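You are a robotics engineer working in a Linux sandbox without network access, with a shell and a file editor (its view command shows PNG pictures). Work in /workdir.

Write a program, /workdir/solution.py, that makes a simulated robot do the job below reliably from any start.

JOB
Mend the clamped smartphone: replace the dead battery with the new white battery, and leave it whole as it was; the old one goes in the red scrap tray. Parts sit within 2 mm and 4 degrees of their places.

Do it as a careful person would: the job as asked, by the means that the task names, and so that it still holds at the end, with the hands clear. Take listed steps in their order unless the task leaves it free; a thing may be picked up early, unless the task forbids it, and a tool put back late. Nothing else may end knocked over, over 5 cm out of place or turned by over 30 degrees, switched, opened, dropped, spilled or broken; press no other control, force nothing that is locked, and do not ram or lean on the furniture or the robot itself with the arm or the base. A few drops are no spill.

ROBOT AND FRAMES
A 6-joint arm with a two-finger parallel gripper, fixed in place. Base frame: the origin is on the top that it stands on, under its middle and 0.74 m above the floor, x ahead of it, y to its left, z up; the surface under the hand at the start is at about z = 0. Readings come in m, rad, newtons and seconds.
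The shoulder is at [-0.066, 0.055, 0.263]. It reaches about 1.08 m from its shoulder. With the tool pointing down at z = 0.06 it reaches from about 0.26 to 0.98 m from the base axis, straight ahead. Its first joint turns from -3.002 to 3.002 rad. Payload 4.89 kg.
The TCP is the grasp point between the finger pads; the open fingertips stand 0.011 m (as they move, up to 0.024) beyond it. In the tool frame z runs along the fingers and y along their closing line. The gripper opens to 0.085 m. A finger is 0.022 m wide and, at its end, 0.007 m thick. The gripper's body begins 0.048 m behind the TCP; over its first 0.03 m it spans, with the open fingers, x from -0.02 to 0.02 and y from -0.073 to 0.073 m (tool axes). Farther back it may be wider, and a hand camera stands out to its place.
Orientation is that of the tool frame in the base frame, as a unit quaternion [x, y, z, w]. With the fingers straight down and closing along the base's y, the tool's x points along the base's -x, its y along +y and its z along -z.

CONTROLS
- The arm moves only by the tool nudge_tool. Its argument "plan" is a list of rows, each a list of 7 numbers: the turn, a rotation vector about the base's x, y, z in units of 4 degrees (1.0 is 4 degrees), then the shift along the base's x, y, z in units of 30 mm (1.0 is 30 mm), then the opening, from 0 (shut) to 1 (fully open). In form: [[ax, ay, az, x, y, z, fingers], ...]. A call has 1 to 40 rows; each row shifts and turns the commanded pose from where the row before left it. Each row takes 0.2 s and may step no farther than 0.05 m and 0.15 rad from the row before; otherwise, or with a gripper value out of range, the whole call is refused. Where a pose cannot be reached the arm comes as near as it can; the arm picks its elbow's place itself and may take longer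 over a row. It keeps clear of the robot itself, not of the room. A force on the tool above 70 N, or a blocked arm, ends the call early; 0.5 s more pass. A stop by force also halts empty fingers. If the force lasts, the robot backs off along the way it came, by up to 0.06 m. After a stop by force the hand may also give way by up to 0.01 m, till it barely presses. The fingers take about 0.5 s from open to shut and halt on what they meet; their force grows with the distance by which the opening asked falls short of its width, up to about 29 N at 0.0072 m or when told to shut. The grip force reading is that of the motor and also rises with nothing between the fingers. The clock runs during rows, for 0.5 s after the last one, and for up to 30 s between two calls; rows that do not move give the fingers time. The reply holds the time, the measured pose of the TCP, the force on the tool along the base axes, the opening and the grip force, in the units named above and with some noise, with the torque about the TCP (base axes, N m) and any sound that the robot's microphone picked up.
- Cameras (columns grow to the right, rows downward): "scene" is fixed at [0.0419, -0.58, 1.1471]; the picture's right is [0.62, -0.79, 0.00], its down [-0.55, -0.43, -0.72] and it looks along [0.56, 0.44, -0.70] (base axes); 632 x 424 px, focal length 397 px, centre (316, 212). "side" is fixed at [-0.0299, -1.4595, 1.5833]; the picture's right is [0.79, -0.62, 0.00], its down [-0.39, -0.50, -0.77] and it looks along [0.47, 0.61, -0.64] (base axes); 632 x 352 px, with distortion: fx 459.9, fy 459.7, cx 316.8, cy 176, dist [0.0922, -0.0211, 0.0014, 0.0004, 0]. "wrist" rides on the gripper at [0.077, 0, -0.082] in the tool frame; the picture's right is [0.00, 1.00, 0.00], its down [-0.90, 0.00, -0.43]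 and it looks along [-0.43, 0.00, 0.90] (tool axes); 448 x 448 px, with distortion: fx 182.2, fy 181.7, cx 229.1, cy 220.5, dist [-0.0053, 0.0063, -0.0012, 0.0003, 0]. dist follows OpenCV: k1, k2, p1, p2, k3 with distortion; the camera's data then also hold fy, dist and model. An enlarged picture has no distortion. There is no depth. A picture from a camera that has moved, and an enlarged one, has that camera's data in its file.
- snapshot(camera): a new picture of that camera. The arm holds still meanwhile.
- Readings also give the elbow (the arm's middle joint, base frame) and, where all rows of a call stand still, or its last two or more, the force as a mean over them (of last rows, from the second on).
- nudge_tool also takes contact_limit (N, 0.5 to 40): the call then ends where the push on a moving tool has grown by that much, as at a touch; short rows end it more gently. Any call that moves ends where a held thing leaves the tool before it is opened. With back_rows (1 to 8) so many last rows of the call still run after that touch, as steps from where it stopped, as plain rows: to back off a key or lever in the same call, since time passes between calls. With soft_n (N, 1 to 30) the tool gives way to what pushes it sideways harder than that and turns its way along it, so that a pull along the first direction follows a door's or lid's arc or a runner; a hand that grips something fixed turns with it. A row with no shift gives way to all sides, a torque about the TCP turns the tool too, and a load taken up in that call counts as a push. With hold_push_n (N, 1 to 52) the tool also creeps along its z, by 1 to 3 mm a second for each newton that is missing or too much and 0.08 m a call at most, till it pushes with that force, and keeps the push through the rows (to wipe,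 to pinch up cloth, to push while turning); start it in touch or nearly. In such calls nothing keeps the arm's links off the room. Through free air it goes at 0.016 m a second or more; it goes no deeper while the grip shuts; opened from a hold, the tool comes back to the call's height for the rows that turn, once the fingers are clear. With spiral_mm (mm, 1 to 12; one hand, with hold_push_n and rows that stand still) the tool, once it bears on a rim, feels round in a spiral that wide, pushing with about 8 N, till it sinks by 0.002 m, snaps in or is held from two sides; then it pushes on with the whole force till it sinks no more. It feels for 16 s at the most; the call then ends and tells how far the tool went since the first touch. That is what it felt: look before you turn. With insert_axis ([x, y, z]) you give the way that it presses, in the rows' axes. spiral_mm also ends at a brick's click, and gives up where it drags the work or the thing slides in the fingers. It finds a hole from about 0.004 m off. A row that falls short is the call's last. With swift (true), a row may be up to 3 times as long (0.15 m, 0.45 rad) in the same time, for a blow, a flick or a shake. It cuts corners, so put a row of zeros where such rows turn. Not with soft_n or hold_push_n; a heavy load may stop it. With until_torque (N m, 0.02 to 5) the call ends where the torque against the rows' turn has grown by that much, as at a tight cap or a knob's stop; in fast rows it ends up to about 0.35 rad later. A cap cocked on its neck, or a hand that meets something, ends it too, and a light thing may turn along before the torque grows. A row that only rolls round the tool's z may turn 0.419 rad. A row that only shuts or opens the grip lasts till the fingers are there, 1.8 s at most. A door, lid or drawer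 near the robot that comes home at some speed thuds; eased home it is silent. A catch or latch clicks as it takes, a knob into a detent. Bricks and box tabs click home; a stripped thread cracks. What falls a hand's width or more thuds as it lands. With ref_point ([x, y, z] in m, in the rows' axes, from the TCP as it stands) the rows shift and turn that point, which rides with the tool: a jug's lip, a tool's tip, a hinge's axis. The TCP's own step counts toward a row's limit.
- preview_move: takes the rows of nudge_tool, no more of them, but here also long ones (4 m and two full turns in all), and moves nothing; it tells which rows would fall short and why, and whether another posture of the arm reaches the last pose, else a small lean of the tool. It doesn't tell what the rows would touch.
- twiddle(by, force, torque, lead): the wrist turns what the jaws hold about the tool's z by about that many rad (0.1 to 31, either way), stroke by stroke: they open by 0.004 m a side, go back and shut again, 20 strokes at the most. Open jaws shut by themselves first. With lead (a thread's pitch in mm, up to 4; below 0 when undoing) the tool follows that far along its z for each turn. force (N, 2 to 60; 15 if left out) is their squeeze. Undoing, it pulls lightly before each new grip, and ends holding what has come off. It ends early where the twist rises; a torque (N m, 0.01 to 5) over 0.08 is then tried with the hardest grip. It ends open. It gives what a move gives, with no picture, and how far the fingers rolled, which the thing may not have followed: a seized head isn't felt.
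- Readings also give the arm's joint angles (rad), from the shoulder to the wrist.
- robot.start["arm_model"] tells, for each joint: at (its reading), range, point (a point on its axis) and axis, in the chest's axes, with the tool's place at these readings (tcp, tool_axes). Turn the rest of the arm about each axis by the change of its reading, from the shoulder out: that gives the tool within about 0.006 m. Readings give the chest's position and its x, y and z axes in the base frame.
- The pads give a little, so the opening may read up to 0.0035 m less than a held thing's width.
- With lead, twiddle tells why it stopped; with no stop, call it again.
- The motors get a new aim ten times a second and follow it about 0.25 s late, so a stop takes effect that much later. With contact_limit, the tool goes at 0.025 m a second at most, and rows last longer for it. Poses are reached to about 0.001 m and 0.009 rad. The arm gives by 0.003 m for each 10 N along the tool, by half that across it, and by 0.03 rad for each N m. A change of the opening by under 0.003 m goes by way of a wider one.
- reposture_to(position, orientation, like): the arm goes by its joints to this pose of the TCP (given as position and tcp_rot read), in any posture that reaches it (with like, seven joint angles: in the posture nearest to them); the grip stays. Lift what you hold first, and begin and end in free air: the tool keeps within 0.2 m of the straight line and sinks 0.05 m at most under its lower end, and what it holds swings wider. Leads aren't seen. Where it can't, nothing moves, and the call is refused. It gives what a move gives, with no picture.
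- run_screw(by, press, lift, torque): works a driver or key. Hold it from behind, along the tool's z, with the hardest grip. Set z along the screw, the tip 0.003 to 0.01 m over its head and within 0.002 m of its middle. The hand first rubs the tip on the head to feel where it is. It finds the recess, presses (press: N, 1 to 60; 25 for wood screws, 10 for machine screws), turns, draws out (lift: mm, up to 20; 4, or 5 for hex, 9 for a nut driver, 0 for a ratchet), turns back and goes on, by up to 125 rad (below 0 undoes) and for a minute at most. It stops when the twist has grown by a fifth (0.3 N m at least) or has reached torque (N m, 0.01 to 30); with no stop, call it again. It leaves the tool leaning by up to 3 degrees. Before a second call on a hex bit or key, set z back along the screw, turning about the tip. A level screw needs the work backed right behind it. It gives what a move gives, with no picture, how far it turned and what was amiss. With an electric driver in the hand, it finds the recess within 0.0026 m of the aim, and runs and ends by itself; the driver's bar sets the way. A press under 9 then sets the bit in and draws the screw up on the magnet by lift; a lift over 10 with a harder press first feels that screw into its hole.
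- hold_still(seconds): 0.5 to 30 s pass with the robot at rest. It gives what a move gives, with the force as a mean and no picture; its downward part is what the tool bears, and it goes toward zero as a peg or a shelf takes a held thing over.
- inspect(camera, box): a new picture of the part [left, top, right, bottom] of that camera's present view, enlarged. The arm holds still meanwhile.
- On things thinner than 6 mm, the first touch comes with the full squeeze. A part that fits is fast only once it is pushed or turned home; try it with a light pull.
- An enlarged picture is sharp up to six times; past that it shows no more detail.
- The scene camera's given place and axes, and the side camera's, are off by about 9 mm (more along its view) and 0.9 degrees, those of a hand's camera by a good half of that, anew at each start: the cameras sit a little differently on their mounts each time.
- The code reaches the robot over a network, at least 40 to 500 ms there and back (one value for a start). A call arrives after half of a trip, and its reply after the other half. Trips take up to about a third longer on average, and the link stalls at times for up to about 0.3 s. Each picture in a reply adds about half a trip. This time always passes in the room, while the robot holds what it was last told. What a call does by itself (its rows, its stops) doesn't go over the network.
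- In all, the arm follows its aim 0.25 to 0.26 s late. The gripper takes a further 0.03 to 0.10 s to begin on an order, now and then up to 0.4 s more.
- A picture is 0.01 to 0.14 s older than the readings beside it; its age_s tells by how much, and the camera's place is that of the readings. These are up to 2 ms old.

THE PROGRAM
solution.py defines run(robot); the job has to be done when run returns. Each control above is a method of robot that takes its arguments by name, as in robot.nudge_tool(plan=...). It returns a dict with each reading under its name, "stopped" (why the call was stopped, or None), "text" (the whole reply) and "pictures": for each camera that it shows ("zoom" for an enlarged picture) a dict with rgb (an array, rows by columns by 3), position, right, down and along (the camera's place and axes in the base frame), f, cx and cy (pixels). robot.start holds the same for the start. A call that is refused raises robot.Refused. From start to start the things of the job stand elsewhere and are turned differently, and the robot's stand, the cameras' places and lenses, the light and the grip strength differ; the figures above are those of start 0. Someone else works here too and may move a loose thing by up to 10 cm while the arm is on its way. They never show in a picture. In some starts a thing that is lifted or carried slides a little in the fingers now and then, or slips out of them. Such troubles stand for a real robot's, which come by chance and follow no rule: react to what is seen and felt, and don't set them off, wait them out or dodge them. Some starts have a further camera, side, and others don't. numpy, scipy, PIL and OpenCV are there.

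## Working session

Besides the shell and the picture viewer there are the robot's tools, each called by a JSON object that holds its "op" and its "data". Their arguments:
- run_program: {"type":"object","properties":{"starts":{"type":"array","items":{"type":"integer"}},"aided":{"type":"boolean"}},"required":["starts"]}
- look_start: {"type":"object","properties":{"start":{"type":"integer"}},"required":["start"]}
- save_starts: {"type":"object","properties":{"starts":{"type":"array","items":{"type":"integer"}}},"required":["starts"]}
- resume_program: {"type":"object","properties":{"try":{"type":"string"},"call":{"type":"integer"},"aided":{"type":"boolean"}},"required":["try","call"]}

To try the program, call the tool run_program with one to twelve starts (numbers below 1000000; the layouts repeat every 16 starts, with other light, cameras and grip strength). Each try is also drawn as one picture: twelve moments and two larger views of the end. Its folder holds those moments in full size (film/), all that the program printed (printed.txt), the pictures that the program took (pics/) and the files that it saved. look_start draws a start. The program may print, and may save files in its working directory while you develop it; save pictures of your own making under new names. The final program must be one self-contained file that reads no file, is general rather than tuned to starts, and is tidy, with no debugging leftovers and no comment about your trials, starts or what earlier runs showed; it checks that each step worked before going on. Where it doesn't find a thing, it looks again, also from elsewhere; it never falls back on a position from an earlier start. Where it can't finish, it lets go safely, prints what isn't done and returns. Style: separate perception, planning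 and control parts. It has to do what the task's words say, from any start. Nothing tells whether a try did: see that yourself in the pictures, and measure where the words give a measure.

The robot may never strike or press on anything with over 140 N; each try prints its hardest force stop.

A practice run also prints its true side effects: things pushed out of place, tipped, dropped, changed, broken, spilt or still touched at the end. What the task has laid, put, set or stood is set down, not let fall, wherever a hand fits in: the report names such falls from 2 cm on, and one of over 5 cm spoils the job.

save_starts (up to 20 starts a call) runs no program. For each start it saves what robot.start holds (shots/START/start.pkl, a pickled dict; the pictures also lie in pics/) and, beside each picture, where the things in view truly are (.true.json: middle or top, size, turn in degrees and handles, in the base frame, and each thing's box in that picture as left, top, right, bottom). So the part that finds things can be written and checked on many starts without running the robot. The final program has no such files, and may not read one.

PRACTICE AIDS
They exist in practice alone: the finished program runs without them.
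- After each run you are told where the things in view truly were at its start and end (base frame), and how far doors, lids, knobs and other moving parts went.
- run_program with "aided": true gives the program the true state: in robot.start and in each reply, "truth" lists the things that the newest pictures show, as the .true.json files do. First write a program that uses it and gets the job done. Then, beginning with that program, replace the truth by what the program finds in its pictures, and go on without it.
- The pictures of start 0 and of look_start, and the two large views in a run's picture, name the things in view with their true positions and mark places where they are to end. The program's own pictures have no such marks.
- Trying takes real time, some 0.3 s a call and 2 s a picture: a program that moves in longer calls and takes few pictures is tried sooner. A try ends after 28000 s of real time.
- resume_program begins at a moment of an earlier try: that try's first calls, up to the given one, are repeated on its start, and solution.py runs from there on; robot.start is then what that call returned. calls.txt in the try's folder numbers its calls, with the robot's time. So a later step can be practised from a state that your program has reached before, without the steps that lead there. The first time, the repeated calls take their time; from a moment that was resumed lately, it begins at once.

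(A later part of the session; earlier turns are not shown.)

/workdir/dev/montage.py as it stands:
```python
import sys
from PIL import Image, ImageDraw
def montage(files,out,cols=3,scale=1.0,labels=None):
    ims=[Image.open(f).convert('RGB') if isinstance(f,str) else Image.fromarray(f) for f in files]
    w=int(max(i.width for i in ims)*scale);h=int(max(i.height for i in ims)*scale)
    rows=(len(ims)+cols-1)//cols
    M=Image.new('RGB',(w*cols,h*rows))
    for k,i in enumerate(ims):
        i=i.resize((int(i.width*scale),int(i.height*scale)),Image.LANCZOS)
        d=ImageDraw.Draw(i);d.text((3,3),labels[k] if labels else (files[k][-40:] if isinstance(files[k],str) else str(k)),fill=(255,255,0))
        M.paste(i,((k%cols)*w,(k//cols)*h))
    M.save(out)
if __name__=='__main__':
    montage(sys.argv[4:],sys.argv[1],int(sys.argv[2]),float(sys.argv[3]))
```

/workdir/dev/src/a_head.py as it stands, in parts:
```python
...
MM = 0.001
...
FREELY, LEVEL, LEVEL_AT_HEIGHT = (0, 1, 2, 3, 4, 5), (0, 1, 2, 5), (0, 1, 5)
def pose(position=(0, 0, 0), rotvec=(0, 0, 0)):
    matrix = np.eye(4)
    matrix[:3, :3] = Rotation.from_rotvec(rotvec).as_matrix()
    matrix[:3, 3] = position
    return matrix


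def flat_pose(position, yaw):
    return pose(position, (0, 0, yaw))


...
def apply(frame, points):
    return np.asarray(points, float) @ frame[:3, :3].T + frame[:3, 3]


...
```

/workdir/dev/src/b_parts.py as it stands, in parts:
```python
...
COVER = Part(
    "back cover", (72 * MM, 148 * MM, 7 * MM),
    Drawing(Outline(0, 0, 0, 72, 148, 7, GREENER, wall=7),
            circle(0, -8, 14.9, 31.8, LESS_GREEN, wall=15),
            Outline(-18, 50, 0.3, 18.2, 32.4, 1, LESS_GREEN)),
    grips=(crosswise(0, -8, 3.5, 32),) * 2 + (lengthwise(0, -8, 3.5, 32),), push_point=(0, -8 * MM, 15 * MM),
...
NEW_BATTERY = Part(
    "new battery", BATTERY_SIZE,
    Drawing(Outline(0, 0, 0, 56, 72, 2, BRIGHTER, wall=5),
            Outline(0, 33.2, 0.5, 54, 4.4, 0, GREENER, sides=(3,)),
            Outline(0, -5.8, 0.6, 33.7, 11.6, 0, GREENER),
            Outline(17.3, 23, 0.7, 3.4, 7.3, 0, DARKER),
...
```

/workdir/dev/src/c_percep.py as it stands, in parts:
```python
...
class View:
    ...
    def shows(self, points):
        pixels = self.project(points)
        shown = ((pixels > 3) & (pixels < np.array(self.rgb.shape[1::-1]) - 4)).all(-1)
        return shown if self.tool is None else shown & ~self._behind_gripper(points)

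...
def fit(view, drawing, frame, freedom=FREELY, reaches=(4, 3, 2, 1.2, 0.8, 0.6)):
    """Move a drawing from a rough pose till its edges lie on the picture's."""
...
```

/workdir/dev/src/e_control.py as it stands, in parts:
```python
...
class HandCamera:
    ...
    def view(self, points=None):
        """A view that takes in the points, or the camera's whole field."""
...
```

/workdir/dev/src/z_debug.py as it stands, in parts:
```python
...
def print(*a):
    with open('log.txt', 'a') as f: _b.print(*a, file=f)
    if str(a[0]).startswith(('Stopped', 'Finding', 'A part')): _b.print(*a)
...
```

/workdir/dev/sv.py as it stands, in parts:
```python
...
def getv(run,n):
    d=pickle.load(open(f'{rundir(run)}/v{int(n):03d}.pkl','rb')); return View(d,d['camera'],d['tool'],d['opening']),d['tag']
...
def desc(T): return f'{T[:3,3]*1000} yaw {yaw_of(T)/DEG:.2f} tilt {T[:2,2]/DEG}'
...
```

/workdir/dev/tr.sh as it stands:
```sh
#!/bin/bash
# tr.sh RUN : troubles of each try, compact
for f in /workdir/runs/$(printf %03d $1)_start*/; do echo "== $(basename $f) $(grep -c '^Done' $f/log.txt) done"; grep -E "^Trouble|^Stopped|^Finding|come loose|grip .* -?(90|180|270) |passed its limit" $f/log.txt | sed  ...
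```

{"op": "run_program", "data": {"starts": [200,201,202,203,205,206,207,209,213,216,222,229]}}

```text
start 200: the program ran to its end; ended at 359 s after 294 calls; force stops 0; side effects: none; picture: runs/051_start200/film.png
truly, at the start (base frame, m): white battery middle [0.278, -0.358, 0.017], turned -64.0 degrees; camera cover plate middle [0.328, -0.204, 0.032], turned -90.0 degrees; green back cover middle [0.28, -0.204, 0.036], turned -90.0 degrees; red scrap tray top [0.239, -0.523, 0.003], turned -79.0 degrees; battery rest middle [0.272, -0.361, 0.007], turned -64.0 degrees; red scrap tray middle [0.239, -0.523, 0.012], turned -79.0 degrees; leaflet middle [0.486, -0.295, 0.133], turned -93.0 degrees
truly, at the end (base frame, m): white battery middle [0.275, -0.204, 0.028], turned -90.0 degrees; camera cover plate middle [0.328, -0.204, 0.032], turned -90.0 degrees; green back cover middle [0.28, -0.204, 0.036], turned -90.0 degrees; dead battery middle [0.239, -0.523, 0.007], turned -80.0 degrees; red scrap tray top [0.239, -0.523, 0.003], turned -79.0 degrees; battery rest middle [0.272, -0.361, 0.007], turned -64.0 degrees; leaflet middle [0.486, -0.295, 0.133], turned -93.0 degrees; red scrap tray middle [0.239, -0.523, 0.012], turned -79.0 degrees

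start 201: the program ran to its end; ended at 369 s after 308 calls; force stops 0; side effects: none; picture: runs/051_start201/film.png
truly, at the start (base frame, m): white battery middle [0.403, 0.305, 0.017], turned -32.0 degrees; camera cover plate middle [0.254, 0.328, 0.032], turned 0.0 degrees; green back cover middle [0.254, 0.28, 0.036], turned 0.0 degrees; red scrap tray top [0.591, 0.336, 0.003], turned -26.0 degrees; battery rest middle [0.4, 0.299, 0.007], turned -32.0 degrees; red scrap tray middle [0.591, 0.336, 0.012], turned -26.0 degrees
truly, at the end (base frame, m): white battery middle [0.254, 0.275, 0.028], turned 0.0 degrees; camera cover plate middle [0.254, 0.328, 0.032], turned 0.0 degrees; green back cover middle [0.254, 0.28, 0.036], turned 0.0 degrees; dead battery middle [0.591, 0.336, 0.007], turned -26.0 degrees; red scrap tray top [0.591, 0.336, 0.003], turned -26.0 degrees; battery rest middle [0.4, 0.3, 0.007], turned -32.0 degrees; red scrap tray middle [0.591, 0.336, 0.012], turned -26.0 degrees; leaflet middle [0.181, 0.533, 0.133], turned 12.0 degrees

start 202: the program ran to its end; ended at 343 s after 283 calls; force stops 0; side effects: none; picture: runs/051_start202/film.png
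truly, at the start (base frame, m): white battery middle [0.438, 0.265, 0.017], turned -32.0 degrees; camera cover plate middle [0.303, 0.328, 0.032], turned 0.0 degrees; green back cover middle [0.303, 0.28, 0.036], turned 0.0 degrees; red scrap tray top [0.627, 0.327, 0.003], turned -30.0 degrees; battery rest middle [0.435, 0.259, 0.007], turned -32.0 degrees
truly, at the end (base frame, m): white battery middle [0.303, 0.275, 0.028], turned 0.0 degrees; camera cover plate middle [0.303, 0.328, 0.032], turned 0.0 degrees; green back cover middle [0.303, 0.28, 0.036], turned 0.0 degrees; dead battery middle [0.628, 0.328, 0.007], turned -30.0 degrees; red scrap tray top [0.627, 0.327, 0.003], turned -30.0 degrees; battery rest middle [0.435, 0.259, 0.007], turned -32.0 degrees; red scrap tray middle [0.627, 0.327, 0.012], turned -30.0 degrees; leaflet middle [0.263, 0.508, 0.133], turned 10.0 degrees

start 203: the program ran to its end; ended at 239 s after 202 calls; force stops 0; side effects: none; picture: runs/051_start203/film.png
truly, at the start (base frame, m): white battery middle [0.556, 0.263, 0.017], turned -7.0 degrees; camera cover plate middle [0.404, 0.278, 0.032], turned 0.0 degrees; green back cover middle [0.404, 0.23, 0.036], turned 0.0 degrees; red scrap tray top [0.723, 0.231, 0.003], turned -7.0 degrees; battery rest middle [0.556, 0.257, 0.007], turned -7.0 degrees; red scrap tray middle [0.723, 0.231, 0.012], turned -7.0 degrees; leaflet middle [0.459, 0.497, 0.133], turned -4.0 degrees
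truly, at the end (base frame, m): white battery middle [0.458, 0.234, 0.018], turned 0.0 degrees; camera cover plate middle [0.286, 0.28, 0.004], turned 0.0 degrees; green back cover middle [0.528, 0.109, 0.011], turned 0.0 degrees; dead battery middle [0.724, 0.23, 0.007], turned -7.0 degrees; red scrap tray top [0.723, 0.231, 0.003], turned -7.0 degrees; battery rest middle [0.556, 0.257, 0.007], turned -7.0 degrees; red scrap tray middle [0.723, 0.231, 0.012], turned -7.0 degrees; leaflet middle [0.459, 0.497, 0.133], turned -4.0 degrees
Stopped: the new battery was not found. Not done: fit the new battery; fit the camera cover plate; fit the back cover; leave the dead battery in the scrap tray.

start 205: the program ran to its end; ended at 366 s after 317 calls; force stops 0; side effects: none; picture: runs/051_start205/film.png
truly, at the start (base frame, m): white battery middle [0.559, 0.157, 0.017], turned -22.0 degrees; camera cover plate middle [0.404, 0.228, 0.032], turned 0.0 degrees; green back cover middle [0.404, 0.18, 0.036], turned 0.0 degrees; red scrap tray top [0.705, 0.235, 0.003], turned 5.0 degrees; leaflet middle [0.491, 0.453, 0.133], turned 6.0 degrees; battery rest middle [0.557, 0.151, 0.007], turned -22.0 degrees
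truly, at the end (base frame, m): white battery middle [0.404, 0.175, 0.028], turned 0.0 degrees; camera cover plate middle [0.404, 0.228, 0.032], turned 0.0 degrees; green back cover middle [0.404, 0.18, 0.036], turned 0.0 degrees; dead battery middle [0.705, 0.236, 0.007], turned 5.0 degrees; red scrap tray top [0.705, 0.235, 0.003], turned 5.0 degrees; battery rest middle [0.557, 0.151, 0.007], turned -22.0 degrees; red scrap tray middle [0.705, 0.235, 0.012], turned 5.0 degrees; leaflet middle [0.491, 0.453, 0.133], turned 6.0 degrees

start 206: the program ran to its end; ended at 16 s after 54 calls; force stops 0; side effects: none; picture: runs/051_start206/film.png
truly, at the start (base frame, m): white battery middle [0.219, -0.409, 0.017], turned -105.0 degrees; camera cover plate middle [0.228, -0.254, 0.032], turned -90.0 degrees; green back cover middle [0.18, -0.254, 0.036], turned -90.0 degrees; red scrap tray top [0.084, -0.546, 0.003], turned -90.0 degrees; leaflet middle [0.44, -0.169, 0.133], turned -88.0 degrees; battery rest middle [0.213, -0.407, 0.007], turned -105.0 degrees
truly, at the end (base frame, m): white battery middle [0.219, -0.409, 0.017], turned -105.0 degrees; camera cover plate middle [0.228, -0.254, 0.032], turned -90.0 degrees; green back cover middle [0.18, -0.254, 0.036], turned -90.0 degrees; red scrap tray top [0.084, -0.546, 0.003], turned -90.0 degrees; leaflet middle [0.44, -0.169, 0.133], turned -88.0 degrees; battery rest middle [0.213, -0.407, 0.007], turned -105.0 degrees
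Finding the phone: there is no way to it.
Finding the phone: there is no way to it.
Finding the phone: there is no way to it.
Stopped: the phone could not be measured. Not done: take off the back cover; take off the camera cover plate; put the dead battery in the scrap tray; fit the new battery; fit the camera cover plate; fit the back cover; leave the dead battery in the scrap tray.

start 207: the program ran to its end; ended at 390 s after 340 calls; force stops 0; side effects: none; picture: runs/051_start207/film.png
truly, at the start (base frame, m): white battery middle [0.48, 0.334, 0.017], turned 20.0 degrees; camera cover plate middle [0.354, 0.328, 0.032], turned 0.0 degrees; green back cover middle [0.354, 0.28, 0.036], turned 0.0 degrees; red scrap tray top [0.521, 0.154, 0.003], turned 6.0 degrees; leaflet middle [0.485, 0.528, 0.133], turned 2.0 degrees; amber tape roll middle [-0.066, 0.575, 0.01], turned 0.0 degrees
truly, at the end (base frame, m): white battery middle [0.354, 0.275, 0.028], turned 0.0 degrees; camera cover plate middle [0.354, 0.328, 0.032], turned -2.0 degrees; green back cover middle [0.354, 0.28, 0.036], turned 0.0 degrees; dead battery middle [0.522, 0.154, 0.007], turned 7.0 degrees; red scrap tray top [0.521, 0.154, 0.003], turned 6.0 degrees; red scrap tray middle [0.521, 0.154, 0.012], turned 6.0 degrees; battery rest middle [0.482, 0.328, 0.007], turned 20.0 degrees; leaflet middle [0.485, 0.528, 0.133], turned 2.0 degrees

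start 209: the program ran to its end; ended at 344 s after 297 calls; force stops 0; side effects: none; picture: runs/051_start209/film.png
truly, at the start (base frame, m): white battery middle [0.555, 0.198, 0.017], turned 34.0 degrees; camera cover plate middle [0.404, 0.228, 0.032], turned 0.0 degrees; green back cover middle [0.404, 0.18, 0.036], turned 0.0 degrees; red scrap tray top [0.703, 0.288, 0.003], turned -2.0 degrees; leaflet middle [0.337, 0.414, 0.133], turned 10.0 degrees; battery rest middle [0.559, 0.193, 0.007], turned 34.0 degrees; red scrap tray middle [0.703, 0.288, 0.012], turned -2.0 degrees
truly, at the end (base frame, m): white battery middle [0.404, 0.175, 0.028], turned 0.0 degrees; camera cover plate middle [0.404, 0.228, 0.032], turned 0.0 degrees; green back cover middle [0.404, 0.18, 0.036], turned 0.0 degrees; dead battery middle [0.704, 0.29, 0.007], turned -2.0 degrees; red scrap tray top [0.703, 0.288, 0.003], turned -2.0 degrees; battery rest middle [0.559, 0.193, 0.007], turned 34.0 degrees; red scrap tray middle [0.703, 0.288, 0.012], turned -2.0 degrees; leaflet middle [0.337, 0.414, 0.133], turned 10.0 degrees

start 213: the program ran to its end; ended at 451 s after 337 calls; force stops 0; side effects: none; picture: runs/051_start213/film.png
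truly, at the start (base frame, m): white battery middle [0.198, -0.42, 0.017], turned -75.0 degrees; camera cover plate middle [0.228, -0.254, 0.032], turned -90.0 degrees; green back cover middle [0.18, -0.254, 0.036], turned -90.0 degrees; red scrap tray top [0.184, -0.56, 0.003], turned -88.0 degrees; red scrap tray middle [0.184, -0.56, 0.012], turned -88.0 degrees; battery rest middle [0.192, -0.422, 0.007], turned -75.0 degrees; leaflet middle [0.417, -0.296, 0.133], turned -95.0 degrees; steel tweezers middle [0.455, -0.674, 0.002], turned -70.0 degrees
truly, at the end (base frame, m): white battery middle [0.175, -0.254, 0.028], turned -90.0 degrees; camera cover plate middle [0.228, -0.254, 0.032], turned -90.0 degrees; green back cover middle [0.18, -0.254, 0.036], turned -90.0 degrees; dead battery middle [0.186, -0.561, 0.007], turned -89.0 degrees; red scrap tray top [0.184, -0.56, 0.003], turned -88.0 degrees; battery rest middle [0.192, -0.422, 0.007], turned -75.0 degrees; red scrap tray middle [0.184, -0.56, 0.012], turned -88.0 degrees; leaflet middle [0.417, -0.296, 0.133], turned -95.0 degrees

start 216: the program ran to its end; ended at 462 s after 328 calls; force stops 0; side effects: none; picture: runs/051_start216/film.png
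truly, at the start (base frame, m): white battery middle [0.278, -0.358, 0.017], turned -64.0 degrees; camera cover plate middle [0.328, -0.204, 0.032], turned -90.0 degrees; green back cover middle [0.28, -0.204, 0.036], turned -90.0 degrees; red scrap tray top [0.239, -0.523, 0.003], turned -79.0 degrees; leaflet middle [0.486, -0.295, 0.133], turned -93.0 degrees; amber tape roll middle [0.575, 0.216, 0.01], turned -90.0 degrees
truly, at the end (base frame, m): white battery middle [0.275, -0.204, 0.028], turned -90.0 degrees; camera cover plate middle [0.328, -0.204, 0.032], turned -90.0 degrees; green back cover middle [0.28, -0.204, 0.036], turned -90.0 degrees; dead battery middle [0.239, -0.524, 0.007], turned -79.0 degrees; red scrap tray top [0.239, -0.523, 0.003], turned -79.0 degrees; battery rest middle [0.272, -0.361, 0.007], turned -64.0 degrees; leaflet middle [0.486, -0.295, 0.133], turned -93.0 degrees; red scrap tray middle [0.239, -0.523, 0.012], turned -79.0 degrees

start 222: the program ran to its end; ended at 385 s after 339 calls; force stops 0; side effects: none; picture: runs/051_start222/film.png
truly, at the start (base frame, m): white battery middle [0.219, -0.409, 0.017], turned -105.0 degrees; camera cover plate middle [0.228, -0.254, 0.032], turned -90.0 degrees; green back cover middle [0.18, -0.254, 0.036], turned -90.0 degrees; red scrap tray top [0.083, -0.546, 0.003], turned -90.0 degrees; red scrap tray middle [0.083, -0.546, 0.012], turned -90.0 degrees
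truly, at the end (base frame, m): white battery middle [0.175, -0.254, 0.028], turned -90.0 degrees; camera cover plate middle [0.228, -0.254, 0.032], turned -90.0 degrees; green back cover middle [0.18, -0.254, 0.036], turned -90.0 degrees; dead battery middle [0.084, -0.548, 0.007], turned -91.0 degrees; red scrap tray top [0.083, -0.547, 0.003], turned -90.0 degrees; battery rest middle [0.213, -0.407, 0.007], turned -105.0 degrees; red scrap tray middle [0.083, -0.547, 0.012], turned -90.0 degrees; leaflet middle [0.44, -0.169, 0.133], turned -88.0 degrees

start 229: the program ran to its end; ended at 412 s after 366 calls; force stops 0; side effects: none; picture: runs/051_start229/film.png
truly, at the start (base frame, m): white battery middle [0.198, -0.42, 0.017], turned -75.0 degrees; camera cover plate middle [0.228, -0.254, 0.032], turned -90.0 degrees; green back cover middle [0.18, -0.254, 0.036], turned -90.0 degrees; red scrap tray top [0.184, -0.56, 0.003], turned -88.0 degrees; battery rest middle [0.192, -0.422, 0.007], turned -75.0 degrees; red scrap tray middle [0.184, -0.56, 0.012], turned -88.0 degrees
truly, at the end (base frame, m): white battery middle [0.175, -0.254, 0.028], turned -90.0 degrees; camera cover plate middle [0.228, -0.254, 0.032], turned -90.0 degrees; green back cover middle [0.18, -0.254, 0.036], turned -90.0 degrees; dead battery middle [0.184, -0.562, 0.007], turned -88.0 degrees; red scrap tray top [0.184, -0.56, 0.003], turned -88.0 degrees; battery rest middle [0.192, -0.422, 0.007], turned -75.0 degrees; red scrap tray middle [0.184, -0.56, 0.012], turned -88.0 degrees; leaflet middle [0.417, -0.296, 0.133], turned -95.0 degrees
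```

```bash
cd /workdir; dev/tr.sh 51; echo; cat runs/051_start206/log.txt | cut -c1-220 | head -40; echo; grep -v unreachable runs/051_start203/log.txt | tail -32 | cut -c1-200
```

```text
== 051_start200 7 done
== 051_start201 7 done
== 051_start202 7 done
== 051_start203 3 done
      1 new battery: it slipped out of the fingers.
      1 Stopped: the new battery was not found. Not done: fit the new battery; fit the camera cover plate; fit the bac
== 051_start205 7 done
      1 new battery: it slipped out of the fingers.
== 051_start206 0 done
      3 Finding the phone: there is no way to it.
      1 Stopped: the phone could not be measured. Not done: take off the back cover; take off the camera cover plate; 
== 051_start207 7 done
      1 back cover: it is no longer where it was.
== 051_start209 7 done
== 051_start213 7 done
== 051_start216 7 done
      1 new battery: it slipped out of the fingers.
== 051_start222 7 done
== 051_start229 7 done
      2 camera cover plate: it slipped out of the fingers.

    search v1 back cover n1 r0.06: q 0.86 [ 173.19 -257.93   37.41] yaw 89.80 tilt [0. 0.]
    unreachable ['[100. -60. 220.] yaw -0.00 tilt [-0.  0.']
    unreachable ['[  45.47 -167.41  236.45] yaw -89.90 til', '[100. -60. 220.] yaw -0.00 tilt [-0.  0.']
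    unreachable ['[  24.24 -201.31  236.45] yaw -89.90 til', '[100. -60. 220.] yaw -0.00 tilt [-0.  0.']
    unreachable ['[  -7.61 -252.16  236.45] yaw -89.90 til', '[100. -60. 220.] yaw -0.00 tilt [-0.  0.']
    unreachable ['[ 83.11 -84.79 220.  ] yaw -0.00 tilt [-']
    unreachable ['[  36.97 -179.77  236.45] yaw -89.90 til', '[ 83.11 -84.79 220.  ] yaw -0.00 tilt [-']
    unreachable ['[  15.69 -213.64  236.45] yaw -89.90 til', '[ 83.11 -84.79 220.  ] yaw -0.00 tilt [-']
    unreachable ['[ -16.24 -264.44  236.45] yaw -89.90 til', '[ 83.11 -84.79 220.  ] yaw -0.00 tilt [-']
    unreachable ['[  66.21 -109.58  220.  ] yaw -0.00 tilt']
    unreachable ['[  28.48 -192.14  236.45] yaw -89.90 til', '[  66.21 -109.58  220.  ] yaw -0.00 tilt']
    unreachable ['[   7.15 -225.97  236.45] yaw -89.90 til', '[  66.21 -109.58  220.  ] yaw -0.00 tilt']
    unreachable ['[ -24.85 -276.73  236.45] yaw -89.90 til', '[  66.21 -109.58  220.  ] yaw -0.00 tilt']
    unreachable ['[  32.43 -159.17  220.  ] yaw -0.00 tilt']
    unreachable ['[  11.5  -216.88  236.45] yaw -89.90 til', '[  32.43 -159.17  220.  ] yaw -0.00 tilt']
    unreachable ['[  -9.92 -250.66  236.45] yaw -89.90 til', '[  32.43 -159.17  220.  ] yaw -0.00 tilt']
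    unreachable ['[ -42.05 -301.33  236.45] yaw -89.90 til', '[  32.43 -159.17  220.  ] yaw -0.00 tilt']
Finding the phone: there is no way to it.
    search v2 back cover n1 r0.06: q 0.86 [ 0.62 -2.4  37.52] yaw -0.00 tilt [0. 0.]
    unreachable ['[100. -60. 220.] yaw -0.00 tilt [0. 0.]']
    unreachable ['[  45.47 -167.39  236.45] yaw -89.90 til', '[100. -60. 220.] yaw -0.00 tilt [0. 0.]']
    unreachable ['[  24.24 -201.3   236.45] yaw -89.90 til', '[100. -60. 220.] yaw -0.00 tilt [0. 0.]']
    unreachable ['[  -7.6  -252.15  236.45] yaw -89.90 til', '[100. -60. 220.] yaw -0.00 tilt [0. 0.]']
    unreachable ['[ 83.11 -84.8  220.  ] yaw -0.00 tilt [0']
    unreachable ['[  36.97 -179.76  236.45] yaw -89.90 til', '[ 83.11 -84.8  220.  ] yaw -0.00 tilt [0']
    unreachable ['[  15.69 -213.63  236.45] yaw -89.90 til', '[ 83.11 -84.8  220.  ] yaw -0.00 tilt [0']
    unreachable ['[ -16.23 -264.43  236.45] yaw -89.90 til', '[ 83.11 -84.8  220.  ] yaw -0.00 tilt [0']
    unreachable ['[  66.23 -109.59  220.  ] yaw -0.00 tilt']
    unreachable ['[  28.48 -192.13  236.45] yaw -89.90 til', '[  66.23 -109.59  220.  ] yaw -0.00 tilt']
    unreachable ['[   7.15 -225.97  236.45] yaw -89.90 til', '[  66.23 -109.59  220.  ] yaw -0.00 tilt']
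    unreachable ['[ -24.84 -276.73  236.45] yaw -89.90 til', '[  66.23 -109.59  220.  ] yaw -0.00 tilt']
    unreachable ['[  32.45 -159.18  220.  ] yaw -0.00 tilt']
    unreachable ['[  11.51 -216.87  236.45] yaw -89.90 til', '[  32.45 -159.18  220.  ] yaw -0.00 tilt']
    unreachable ['[  -9.91 -250.65  236.45] yaw -89.90 til', '[  32.45 -159.18  220.  ] yaw -0.00 tilt']
    unreachable ['[ -42.03 -301.33  236.45] yaw -89.90 til', '[  32.45 -159.18  220.  ] yaw -0.00 tilt']
Finding the phone: there is no way to it.
    search v3 back cover n1 r0.06: q 0.86 [ 0.66 -2.39 37.6 ] yaw -0.01 tilt [0. 0.]
    unreachable ['[100. -60. 220.] yaw 0.00 tilt [0. 0.]']
    unreachable ['[  45.46 -167.4   236.45] yaw -89.89 til', '[100. -60. 220.] yaw 0.00 tilt [0. 0.]']
    unreachable ['[  24.24 -201.31  236.45] yaw -89.89 til', '[100. -60. 220.] yaw 0.00 tilt [0. 0.]']

    sight new battery: v30 q 1.00 [151.53  26.77  18.88] yaw -7.26 tilt [0.03 0.09] 
  pick new battery t=166.7 call=144 cpu=6
    grip [ 0.  0. -4.] 0 misses 0
    spots [array([  -1., -164.]), array([ 219., -129.]), array([ 219., -201.])]
    sight new battery: v31 q 0.95 [151.66  26.98  18.73] yaw -7.28 tilt [0.05 0.03] 
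    feel short 0.2 lateral [-0.69  0.63] F [ 0.23  0.1  -0.06]
    fingers 53 -> 55.1 ff 11.8 F [-0.07  0.17  0.41] z 34.8
    fingers 46 -> 55.1 ff 31.4 F [ 0.   -0.18  0.39] z 34.9
    search v32 new battery n3 r0.02: q 0.80 [151.65  26.2   45.9 ] yaw -7.29 tilt [ 0.56 -0.17]
    sight new battery: v33 q 0.80 [151.65  26.2   45.9 ] yaw -7.29 tilt [ 0.56 -0.17] 
    held [-0.34  0.45  0.23] [-0.21 -0.84 -0.08] ff 31.0
  seat  t=190.3 call=165 cpu=7
      [193.5] [20.01 -3.48 63.1 ] yaw -1.00 tilt [-0.81  0.17] F [-1.1  0.3 -0.4] T [-0.01, 0.02, 0.03] o 0.0447  stopped in row 9: the held thing left the tool; the commande 
Trouble with the new battery: it slipped out of the fingers.
  recover  t=193.5 call=167 cpu=7
    fingers 65 -> 64.8 ff 0.0 F [-0.11 -0.15  0.14] z 62.6
  locate new battery t=196.7 call=169 cpu=7
    search v34 new battery n3 r0.02: q 0.43 [  8.95 -18.68  60.26] yaw 90.11 tilt [ 0.47 -3.18]
    sight new battery: NONE
    search v35 new battery n4 r0.14: q 0.43 [  0.57 -11.62  29.56] yaw -179.88 tilt [0.74 2.09]
    search v36 new battery n24 r0.07: q 0.52 [57.49 -0.18  7.61] yaw -1.60 tilt [30.68  2.03]
    search v37 new battery n4 r0.25: q 0.66 [51.54  7.48 -3.57] yaw -0.05 tilt [24.83 -0.62]
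    search v38 new battery n3 r0.02: q 0.55 [55.33 -1.07  9.31] yaw -1.42 tilt [30.11  2.74]
    sight new battery: NONE
    search v39 new battery n4 r0.25: q 0.58 [49.9  -1.71 21.55] yaw -5.28 tilt [ 4.23 -6.86]
    search v40 new battery n3 r0.02: q 0.31 [59.05 -2.39 24.94] yaw -1.59 tilt [  0.78 -11.67]
    sight new battery: NONE
    search v41 new battery n4 r0.25: q 0.47 [  0.08 -11.91  30.34] yaw 179.99 tilt [-1.17  3.15]
    search v42 new battery n4 r0.25: q 0.46 [132.52 -60.35   9.16] yaw 179.98 tilt [9.08 4.9 ]
    search v43 new battery n4 r0.25: q 0.32 [ 604.75 -103.01   26.65] yaw 0.55 tilt [-1.78 -4.  ]
Stopped: the new battery was not found. Not done: fit the new battery; fit the camera cover plate; fit the back cover; leave the dead battery in the scrap tray.
  withdraw  t=234.5 call=200 cpu=22
```

View /workdir/runs/051_start203/film.png

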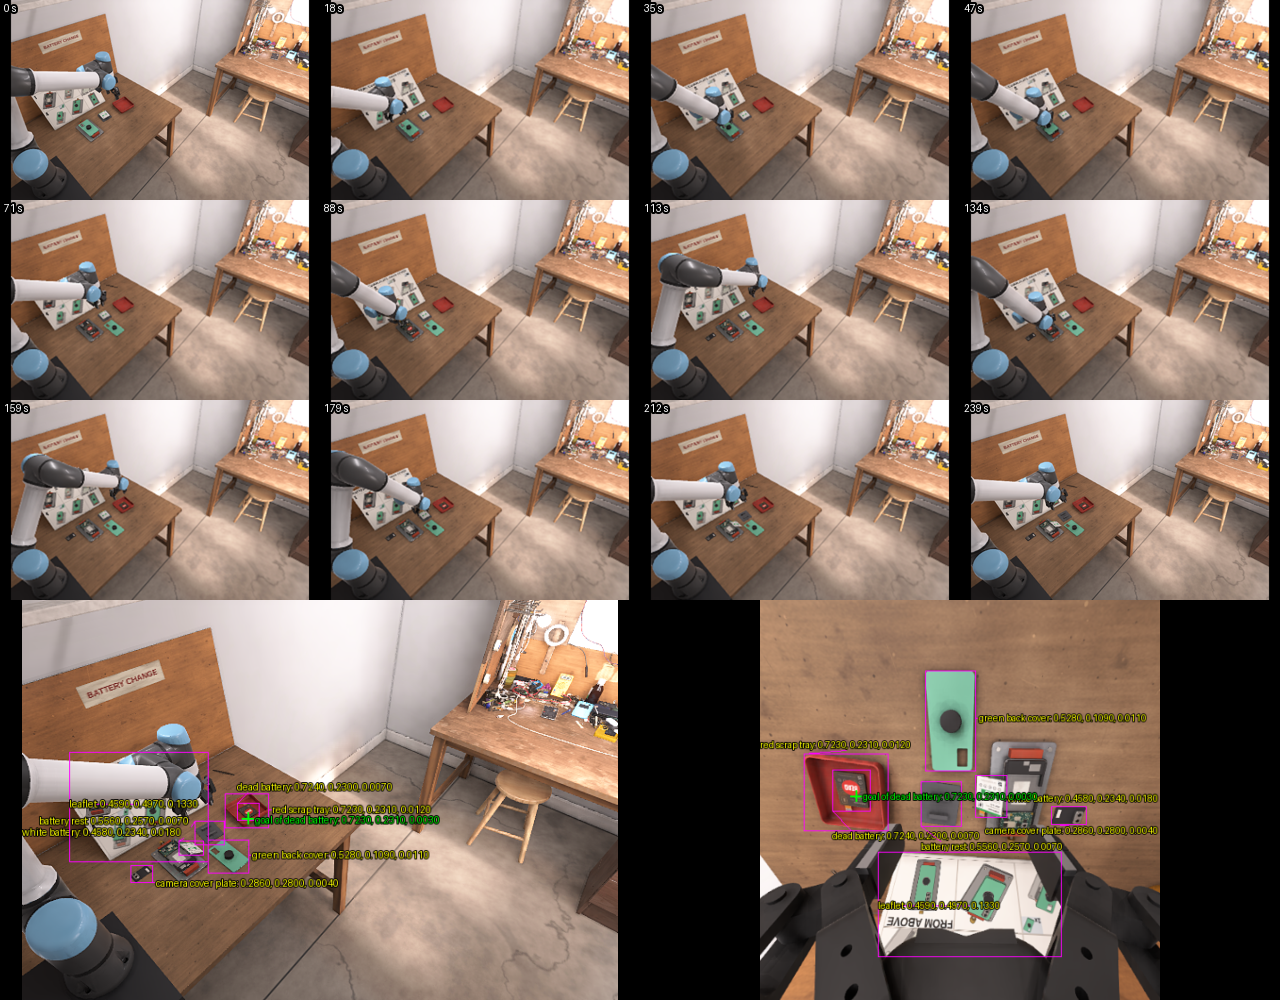

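```bash
cd /workdir; cat dev/sv.py; python3 dev/sv.py 51_203 34 36 38 37; cp /tmp/m.png /tmp/m1.png; python3 dev/sv.py 51_206 1; cp /tmp/m.png /tmp/m2.png
```

```text
"""show saved views: python3 dev/sv.py run n n n"""
import sys,glob; sys.path.insert(0,'/workdir/dev')
import pickle,time
exec(''.join(open(f'/workdir/dev/src/{n}.py').read() for n in ('a_head','b_parts','c_percep','d_plan')))
from montage import montage
np.set_printoptions(precision=2,suppress=True,linewidth=170)
PARTS={p.name:p for p in (COVER,PLATE,NEW_BATTERY,DEAD_BATTERY,TRAY)}
def rundir(run): a,_,b=str(run).partition('_'); return glob.glob(f'/workdir/runs/{int(a):03d}_start{b or chr(42)}')[0]
def getv(run,n):
    d=pickle.load(open(f'{rundir(run)}/v{int(n):03d}.pkl','rb')); return View(d,d['camera'],d['tool'],d['opening']),d['tag']
def show(v,d,T,sc=2):
    im=cv2.resize(v.rgb.astype(np.uint8),None,fx=sc,fy=sc,interpolation=cv2.INTER_CUBIC)
    if d is None: return im
    m=Matches(v,d,T,0.6); W=apply(T,d.points); sh=v.shows(W)
    for p,k in zip(v.project(W),sh): cv2.circle(im,tuple(int(a) for a in np.clip((p+.5)*sc,-9999,9999)),1,(255,255,0) if k else (0,0,255),-1)
    ok=abs(m.misfit(T))<m.tolerance
    for p,k in zip(m.pixels,ok): cv2.circle(im,tuple(int(a) for a in (p+.5)*sc),1,(0,255,255) if k else (255,0,0),-1)
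    return im
def desc(T): return f'{T[:3,3]*1000} yaw {yaw_of(T)/DEG:.2f} tilt {T[:2,2]/DEG}'
if __name__=='__main__':
    ims=[]
    for n in sys.argv[2:]:
        v,tag=getv(sys.argv[1],n); ims.append(show(v,PARTS[tag[0]].drawing if tag[0] in PARTS else None,tag[1]))
    k=len(ims); montage(ims,'/tmp/m.png',min(k,2) if k<=4 else 3 if k<=6 else 4,0.9 if k<=2 else 0.7 if k<=4 else 0.55 if k<=6 else 0.45,sys.argv[2:])
```

View /tmp/m1.png

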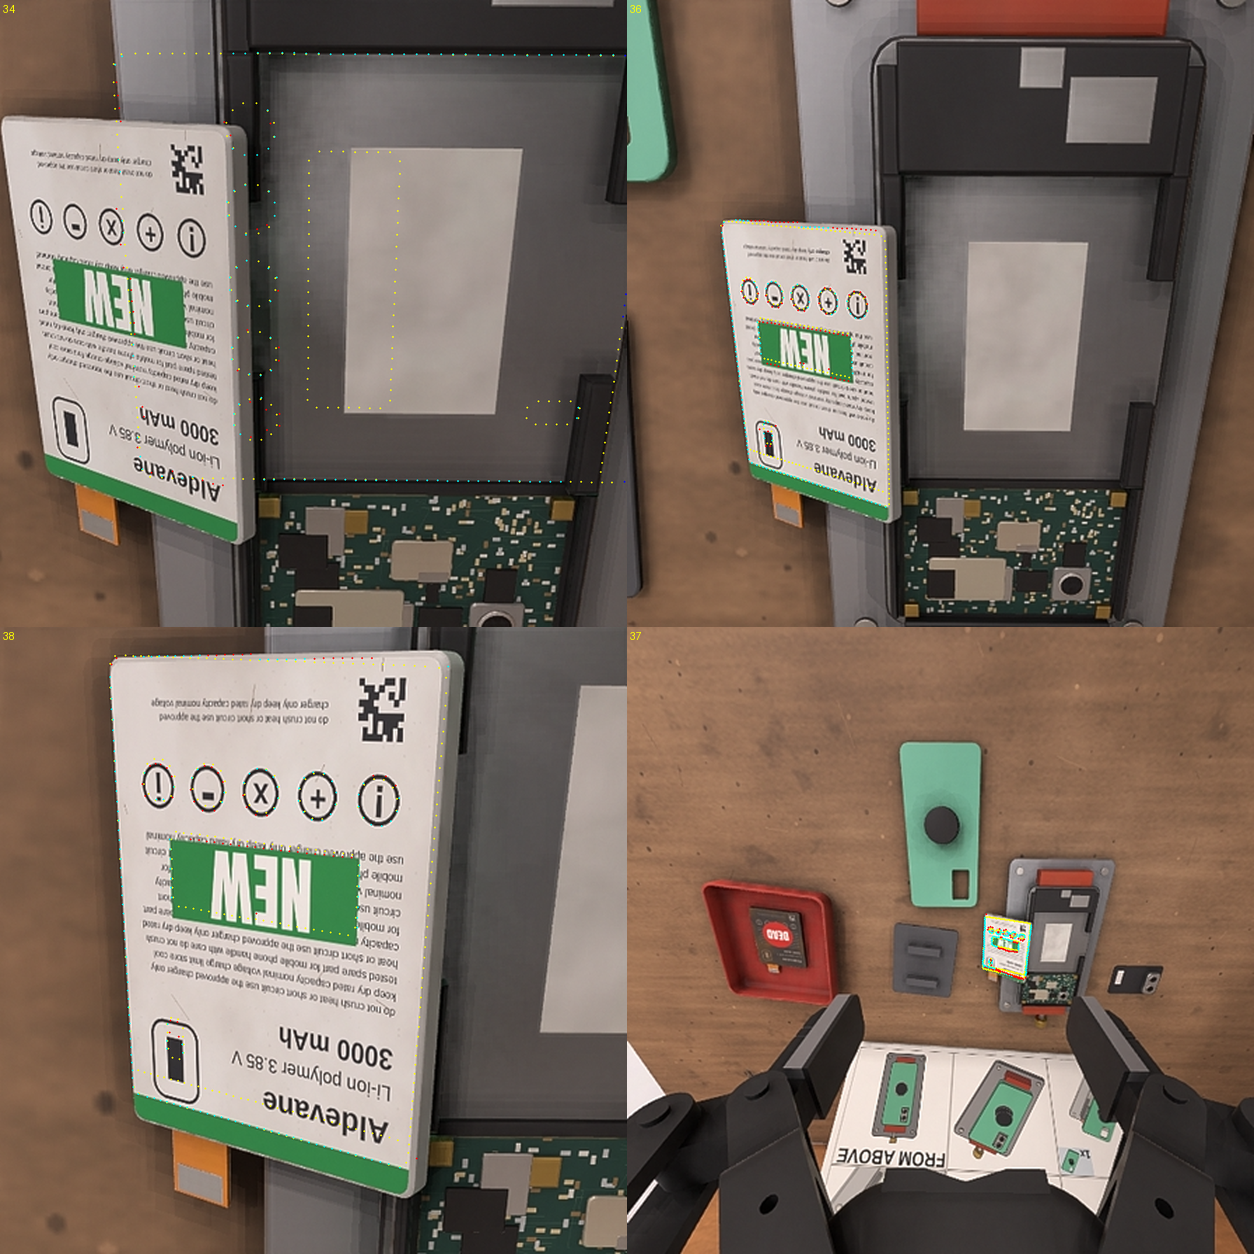

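View /tmp/m2.png

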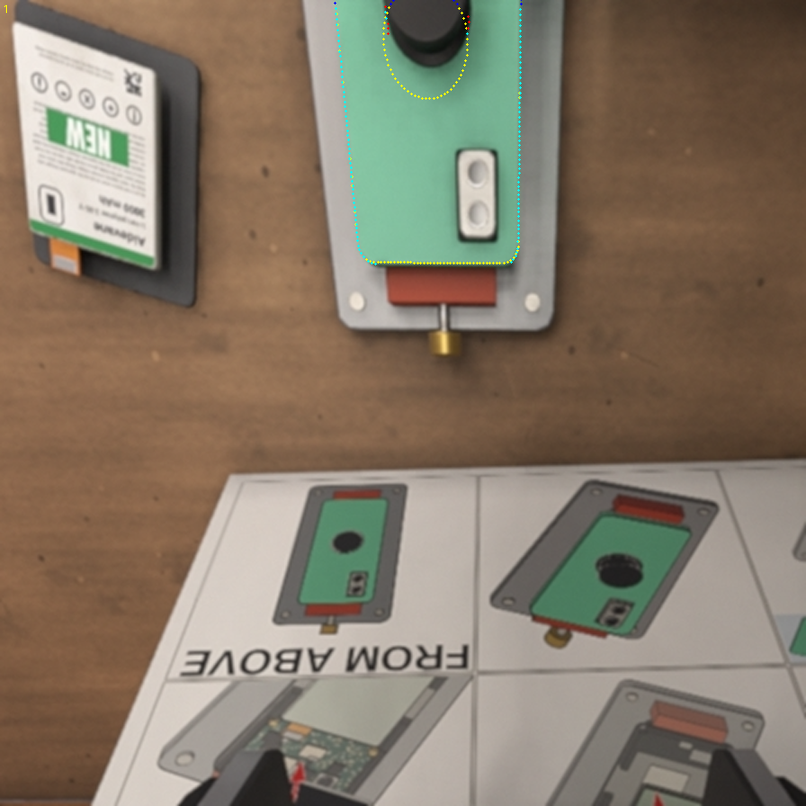

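```bash
cd /workdir/dev; cat > e12.py <<'EOF'
from sv import *
def polish(view, drawing, best, freedom):
    for _ in range(3):
        if best.quality >= 0.85: break
        eye = view.camera[:3, 3] - best.pose[:3, 3]
        starts = [pose(eye * share) @ best.pose for share in (-0.1, 0.1)]
        starts += [pose(eye * share) @ best.pose @ pose(shift) for share in (0.0,) for shift in ((0, 5*MM, 0), (0, -5*MM, 0))]
        better = max((fit(view, drawing, s, freedom, (8, 6, 4, 3, 2, 1.2, 0.8, 0.6)) for s in starts), key=lambda s: s.quality)
        if better.quality <= best.quality: break
        best = better
    return best
for n in (34, 35, 36, 37, 38, 39, 40):
    v, tag = getv('51_203', n)
    d = NEW_BATTERY.drawing
    s = fit(v, d, tag[1], reaches=(0.6,))
    out = [f'{n} q {s.quality:.2f}']
    for R in ((4, 3, 2, 1.2, 0.8, 0.6), (8, 6, 4, 3, 2, 1.2, 0.8, 0.6), (12, 8, 8, 6, 4, 3, 2, 1.2, 0.8, 0.6)):
        out.append(f'{fit(v, d, tag[1], reaches=R).quality:.2f}')
    eye = v.camera[:3, 3] - s.pose[:3, 3]
    out.append('ray ' + ' '.join(f'{fit(v, d, pose(eye*k) @ s.pose).quality:.2f}' for k in (-0.1, -0.05, 0.05, 0.1, 0.15)))
    t = time.time(); p = polish(v, d, s, FREELY)
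    print(*out, f'polish {p.quality:.2f} {desc(p.pose)} {time.time()-t:.2f}s')
v, tag = getv('51_206', 1)
s = fit(v, COVER.drawing, tag[1], LEVEL); print(s.quality, v.shows(apply(s.pose, COVER.drawing.points)).mean())
s = fit(v, COVER.drawing, tag[1] @ flat_pose((0,0,0), np.pi), LEVEL); print(s.quality, desc(s.pose))
EOF
python3 e12.py
```

```text
34 q 0.43 0.44 0.44 0.44 ray 0.44 0.43 0.43 0.27 0.22 polish 0.43 [413.14 211.29  60.19] yaw 90.13 tilt [ 0.4  -3.42] 0.45s
35 q 0.43 0.43 0.43 0.43 ray 0.43 0.43 0.43 0.32 0.19 polish 0.43 [404.77 218.36  29.57] yaw -179.85 tilt [0.71 2.11] 0.21s
36 q 0.53 0.54 0.54 0.96 ray 0.51 0.54 0.96 0.96 0.96 polish 0.96 [459.2  228.48  20.6 ] yaw -0.03 tilt [33.57  0.17] 0.24s
37 q 0.72 0.66 0.65 0.76 ray 0.71 0.67 0.78 0.78 0.79 polish 0.78 [459.67 228.03  19.11] yaw -0.26 tilt [33.68  1.58] 0.40s
38 q 0.54 0.55 0.55 1.00 ray 0.52 0.55 1.00 1.00 1.00 polish 1.00 [459.33 228.57  20.15] yaw 0.04 tilt [33.7  0.1] 0.34s
39 q 0.59 0.61 0.60 0.61 ray 0.48 0.61 0.60 0.61 0.60 polish 0.86 [458.32 228.12  18.69] yaw -0.38 tilt [34.79 -1.03] 0.40s
40 q 0.32 0.33 0.31 0.30 ray 0.25 0.27 0.32 0.32 0.21 polish 0.32 [463.17 227.5   24.85] yaw -1.72 tilt [ -0.24 -12.44] 0.37s
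0.8646616541353384 0.4830917874396135
0.8435754189944135 [ 173.18 -257.95   37.3 ] yaw -90.17 tilt [0. 0.]
```

```bash
cd /workdir; grep -v unreachable runs/051_start207/log.txt | awk '/Done: fit the new/{f=1} f' | cut -c1-190 | head -70
```

```text
Done: fit the new battery.
  locate camera cover plate t=228.2 call=197 cpu=10
    sight camera cover plate: v42 q 0.96 [-114.62   40.79    1.43] yaw 0.25 tilt [0.13 0.03] 
  pick camera cover plate t=230.5 call=200 cpu=10
    grip [-18.   2.   1.] 0 misses 0
    spots [array([  28., -150.]), array([  48., -218.]), array([ 304., -146.])]
    sight camera cover plate: v43 q 1.00 [-114.61   40.63    1.34] yaw 0.27 tilt [0.24 0.18] 
      [246.1] [-131.07   43.24   24.8 ] yaw -0.08 tilt [ 0.16 -0.  ] F [-0.72 -0.04  0.85] T [0.02, -0.06, 0.02] o 0.0304  stopped in row 16: the force on the tool changed by as much  
    feel short -1.6 lateral [-0.69 -1.56] F [-0.72 -0.04  0.85]
    fingers 13 -> 14.6 ff 7.0 F [-0.24 -0.06  2.69] z 25.9
    fingers 6 -> 14.6 ff 29.3 F [-0.49 -0.44  4.51] z 25.9
    sight camera cover plate: v44 q 0.93 [-111.56   41.29   42.88] yaw -0.21 tilt [-0.12  0.12] 
    held [-0.26  0.63 -0.73] [0.04 0.22 0.11] ff 28.9
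  seat  t=253.6 call=218 cpu=10
    sight camera cover plate: v45 q 1.00 [-0.08 48.02 44.24] yaw -0.23 tilt [-0.14  0.15] 
    held [-0.24  0.59 -0.69] [0.06 0.25 0.12] ff 29.2
    sight camera cover plate: v46 q 1.00 [-0.36 48.72 34.37] yaw -0.54 tilt [-0.54  0.09] 
    held [-0.1   0.52 -0.59] [-0.01  0.66  0.44] ff 29.5
      [264.8] [-17.87  51.15  55.6 ] yaw 0.65 tilt [ 0.81 -0.16] F [1.1 0.7 0.8] T [0.0, -0.06, 0.01] o 0.0146  stopped in row 6: the force on the tool changed by as much a 
    feel short 3.7 lateral [-0.63 -0.2 ] F [1.1 0.7 0.8]
    sight camera cover plate: v47 q 1.00 [ 0.15 48.57 31.11] yaw 0.42 tilt [ 0.56 -0.15] 
    held [-0.23  0.77 -0.79] [-0.17  0.23  0.33] ff 29.0
    fingers 25 -> 24.8 ff 0.1 F [-0.07 -0.04  0.29] z 55.7
  press camera cover plate t=269.4 call=232 cpu=10
    sight camera cover plate: v48 q 0.99 [ 0.51 47.95 31.88] yaw -1.54 tilt [ 0.17 -0.6 ] 
      [275.7] [ 5.53 48.15 54.8 ] yaw -0.08 tilt [-0.08 -0.08] F [-0.8 -0.3  0.3] T [-0.03, 0.0, 0.03] o 0.0036 ['snap'] stopped in row 16: the force on the tool changed by as much  
    feel short 5.3 lateral [-0.15 -1.53] F [-0.8 -0.3  0.3]
  locate camera cover plate t=277.7 call=237 cpu=11
    sight camera cover plate: v49 q 0.94 [ 0.09 48.38 30.48] yaw -1.85 tilt [-0.76 -2.64] 
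Done: fit the camera cover plate.
  locate back cover t=280.2 call=241 cpu=11
    sight back cover: v50 q 0.90 [306.98 -24.46   7.1 ] yaw 0.02 tilt [0.2  0.09] 
  pick back cover t=283.3 call=244 cpu=11
    grip [ 0.  -8.   3.5] 0 misses 0
    spots [array([411.,  -2.]), array([451., -62.]), array([483.,   2.])]
    search v51 back cover n3 r0.02: q 0.33 [285.7   -1.52   7.46] yaw -179.60 tilt [ 0.89 -1.43]
    sight back cover: NONE
Trouble with the back cover: it is no longer where it was.
  recover  t=294.4 call=259 cpu=11
    fingers 51 -> 50.7 ff 0.1 F [-0.08  0.   -0.08] z 59.1
  locate back cover t=298.5 call=261 cpu=11
    search v52 back cover n3 r0.02: q 0.39 [285.56   0.24   7.6 ] yaw -179.74 tilt [-0.3  -0.13]
    sight back cover: NONE
    search v53 back cover n4 r0.14: q 0.89 [285.64  40.63   8.15] yaw 0.21 tilt [ 0.37 -0.16]
    sight back cover: v54 q 0.89 [285.39  41.98   6.9 ] yaw 0.26 tilt [0.18 0.09] 
  pick back cover t=306.2 call=271 cpu=13
    grip [ 0.  -8.   3.5] 0 misses 1
    spots [array([ 312., -133.]), array([392.,  -1.])]
    sight back cover: v55 q 0.87 [285.58  41.75   6.87] yaw 0.26 tilt [ 0.22 -0.02] 
    feel short -0.5 lateral [-0.12  0.08] F [ 0.1  -0.07 -0.29]
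    fingers 29 -> 30.7 ff 4.8 F [-0.11  0.    0.28] z 33.2
    fingers 22 -> 30.7 ff 29.9 F [ 0.02 -0.4   0.29] z 33.3
    search v56 back cover n3 r0.02: q 0.79 [285.81  42.23  46.82] yaw 0.29 tilt [0.37 0.37]
    sight back cover: v57 q 0.82 [285.84  40.86  47.28] yaw 0.27 tilt [ 0.44 -0.01] 
    held [-0.65  0.22 -0.18] [ 0.07 -0.41  0.18] ff 29.2
  seat  t=330.8 call=290 cpu=14
    search v58 back cover n3 r0.02: q 0.85 [-1.74  2.06 50.71] yaw 0.23 tilt [0.05 0.59]
    sight back cover: v59 q 0.85 [-1.74  2.06 50.71] yaw 0.23 tilt [0.05 0.59] 
    held [-0.69 -1.09  0.1 ] [ 0.31 -0.46  0.14] ff 30.1
    search v60 back cover n3 r0.02: q 0.80 [-0.01 -0.09 39.51] yaw -0.20 tilt [-0.15 -0.03]
    sight back cover: v61 q 0.80 [-0.01 -0.09 39.51] yaw -0.20 tilt [-0.15 -0.03] 
    held [-0.55 -1.25  0.1 ] [ 0.39 -0.36  0.07] ff 29.7
      [342.3] [ 0.84 -9.95 63.4 ] yaw -0.16 tilt [-0.41 -0.57] F [ 0.4 -0.4 -0.7] T [0.02, 0.05, 0.0] o 0.0307  stopped in row 5: the force on the tool changed by as much a 
    feel short 7.5 lateral [ 0.65 -1.43] F [ 0.4 -0.4 -0.7]
    search v62 back cover n3 r0.02: q 0.81 [ 1.49 -0.49 36.68] yaw -0.22 tilt [ 0.02 -0.28]
    sight back cover: v63 q 0.81 [ 1.49 -0.49 36.68] yaw -0.22 tilt [ 0.02 -0.28] 
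    held [-0.62 -1.34 -0.04] [ 0.13 -0.48  0.06] ff 29.8
    search v64 back cover n3 r0.02: q 0.85 [ 1.3  -0.66 39.69] yaw -0.19 tilt [-0.1  -0.33]
    sight back cover: v65 q 0.85 [ 1.3  -0.66 39.69] yaw -0.19 tilt [-0.1  -0.33] 
    held [-0.58 -1.24  0.06] [ 0.08 -0.42  0.08] ff 29.9
```

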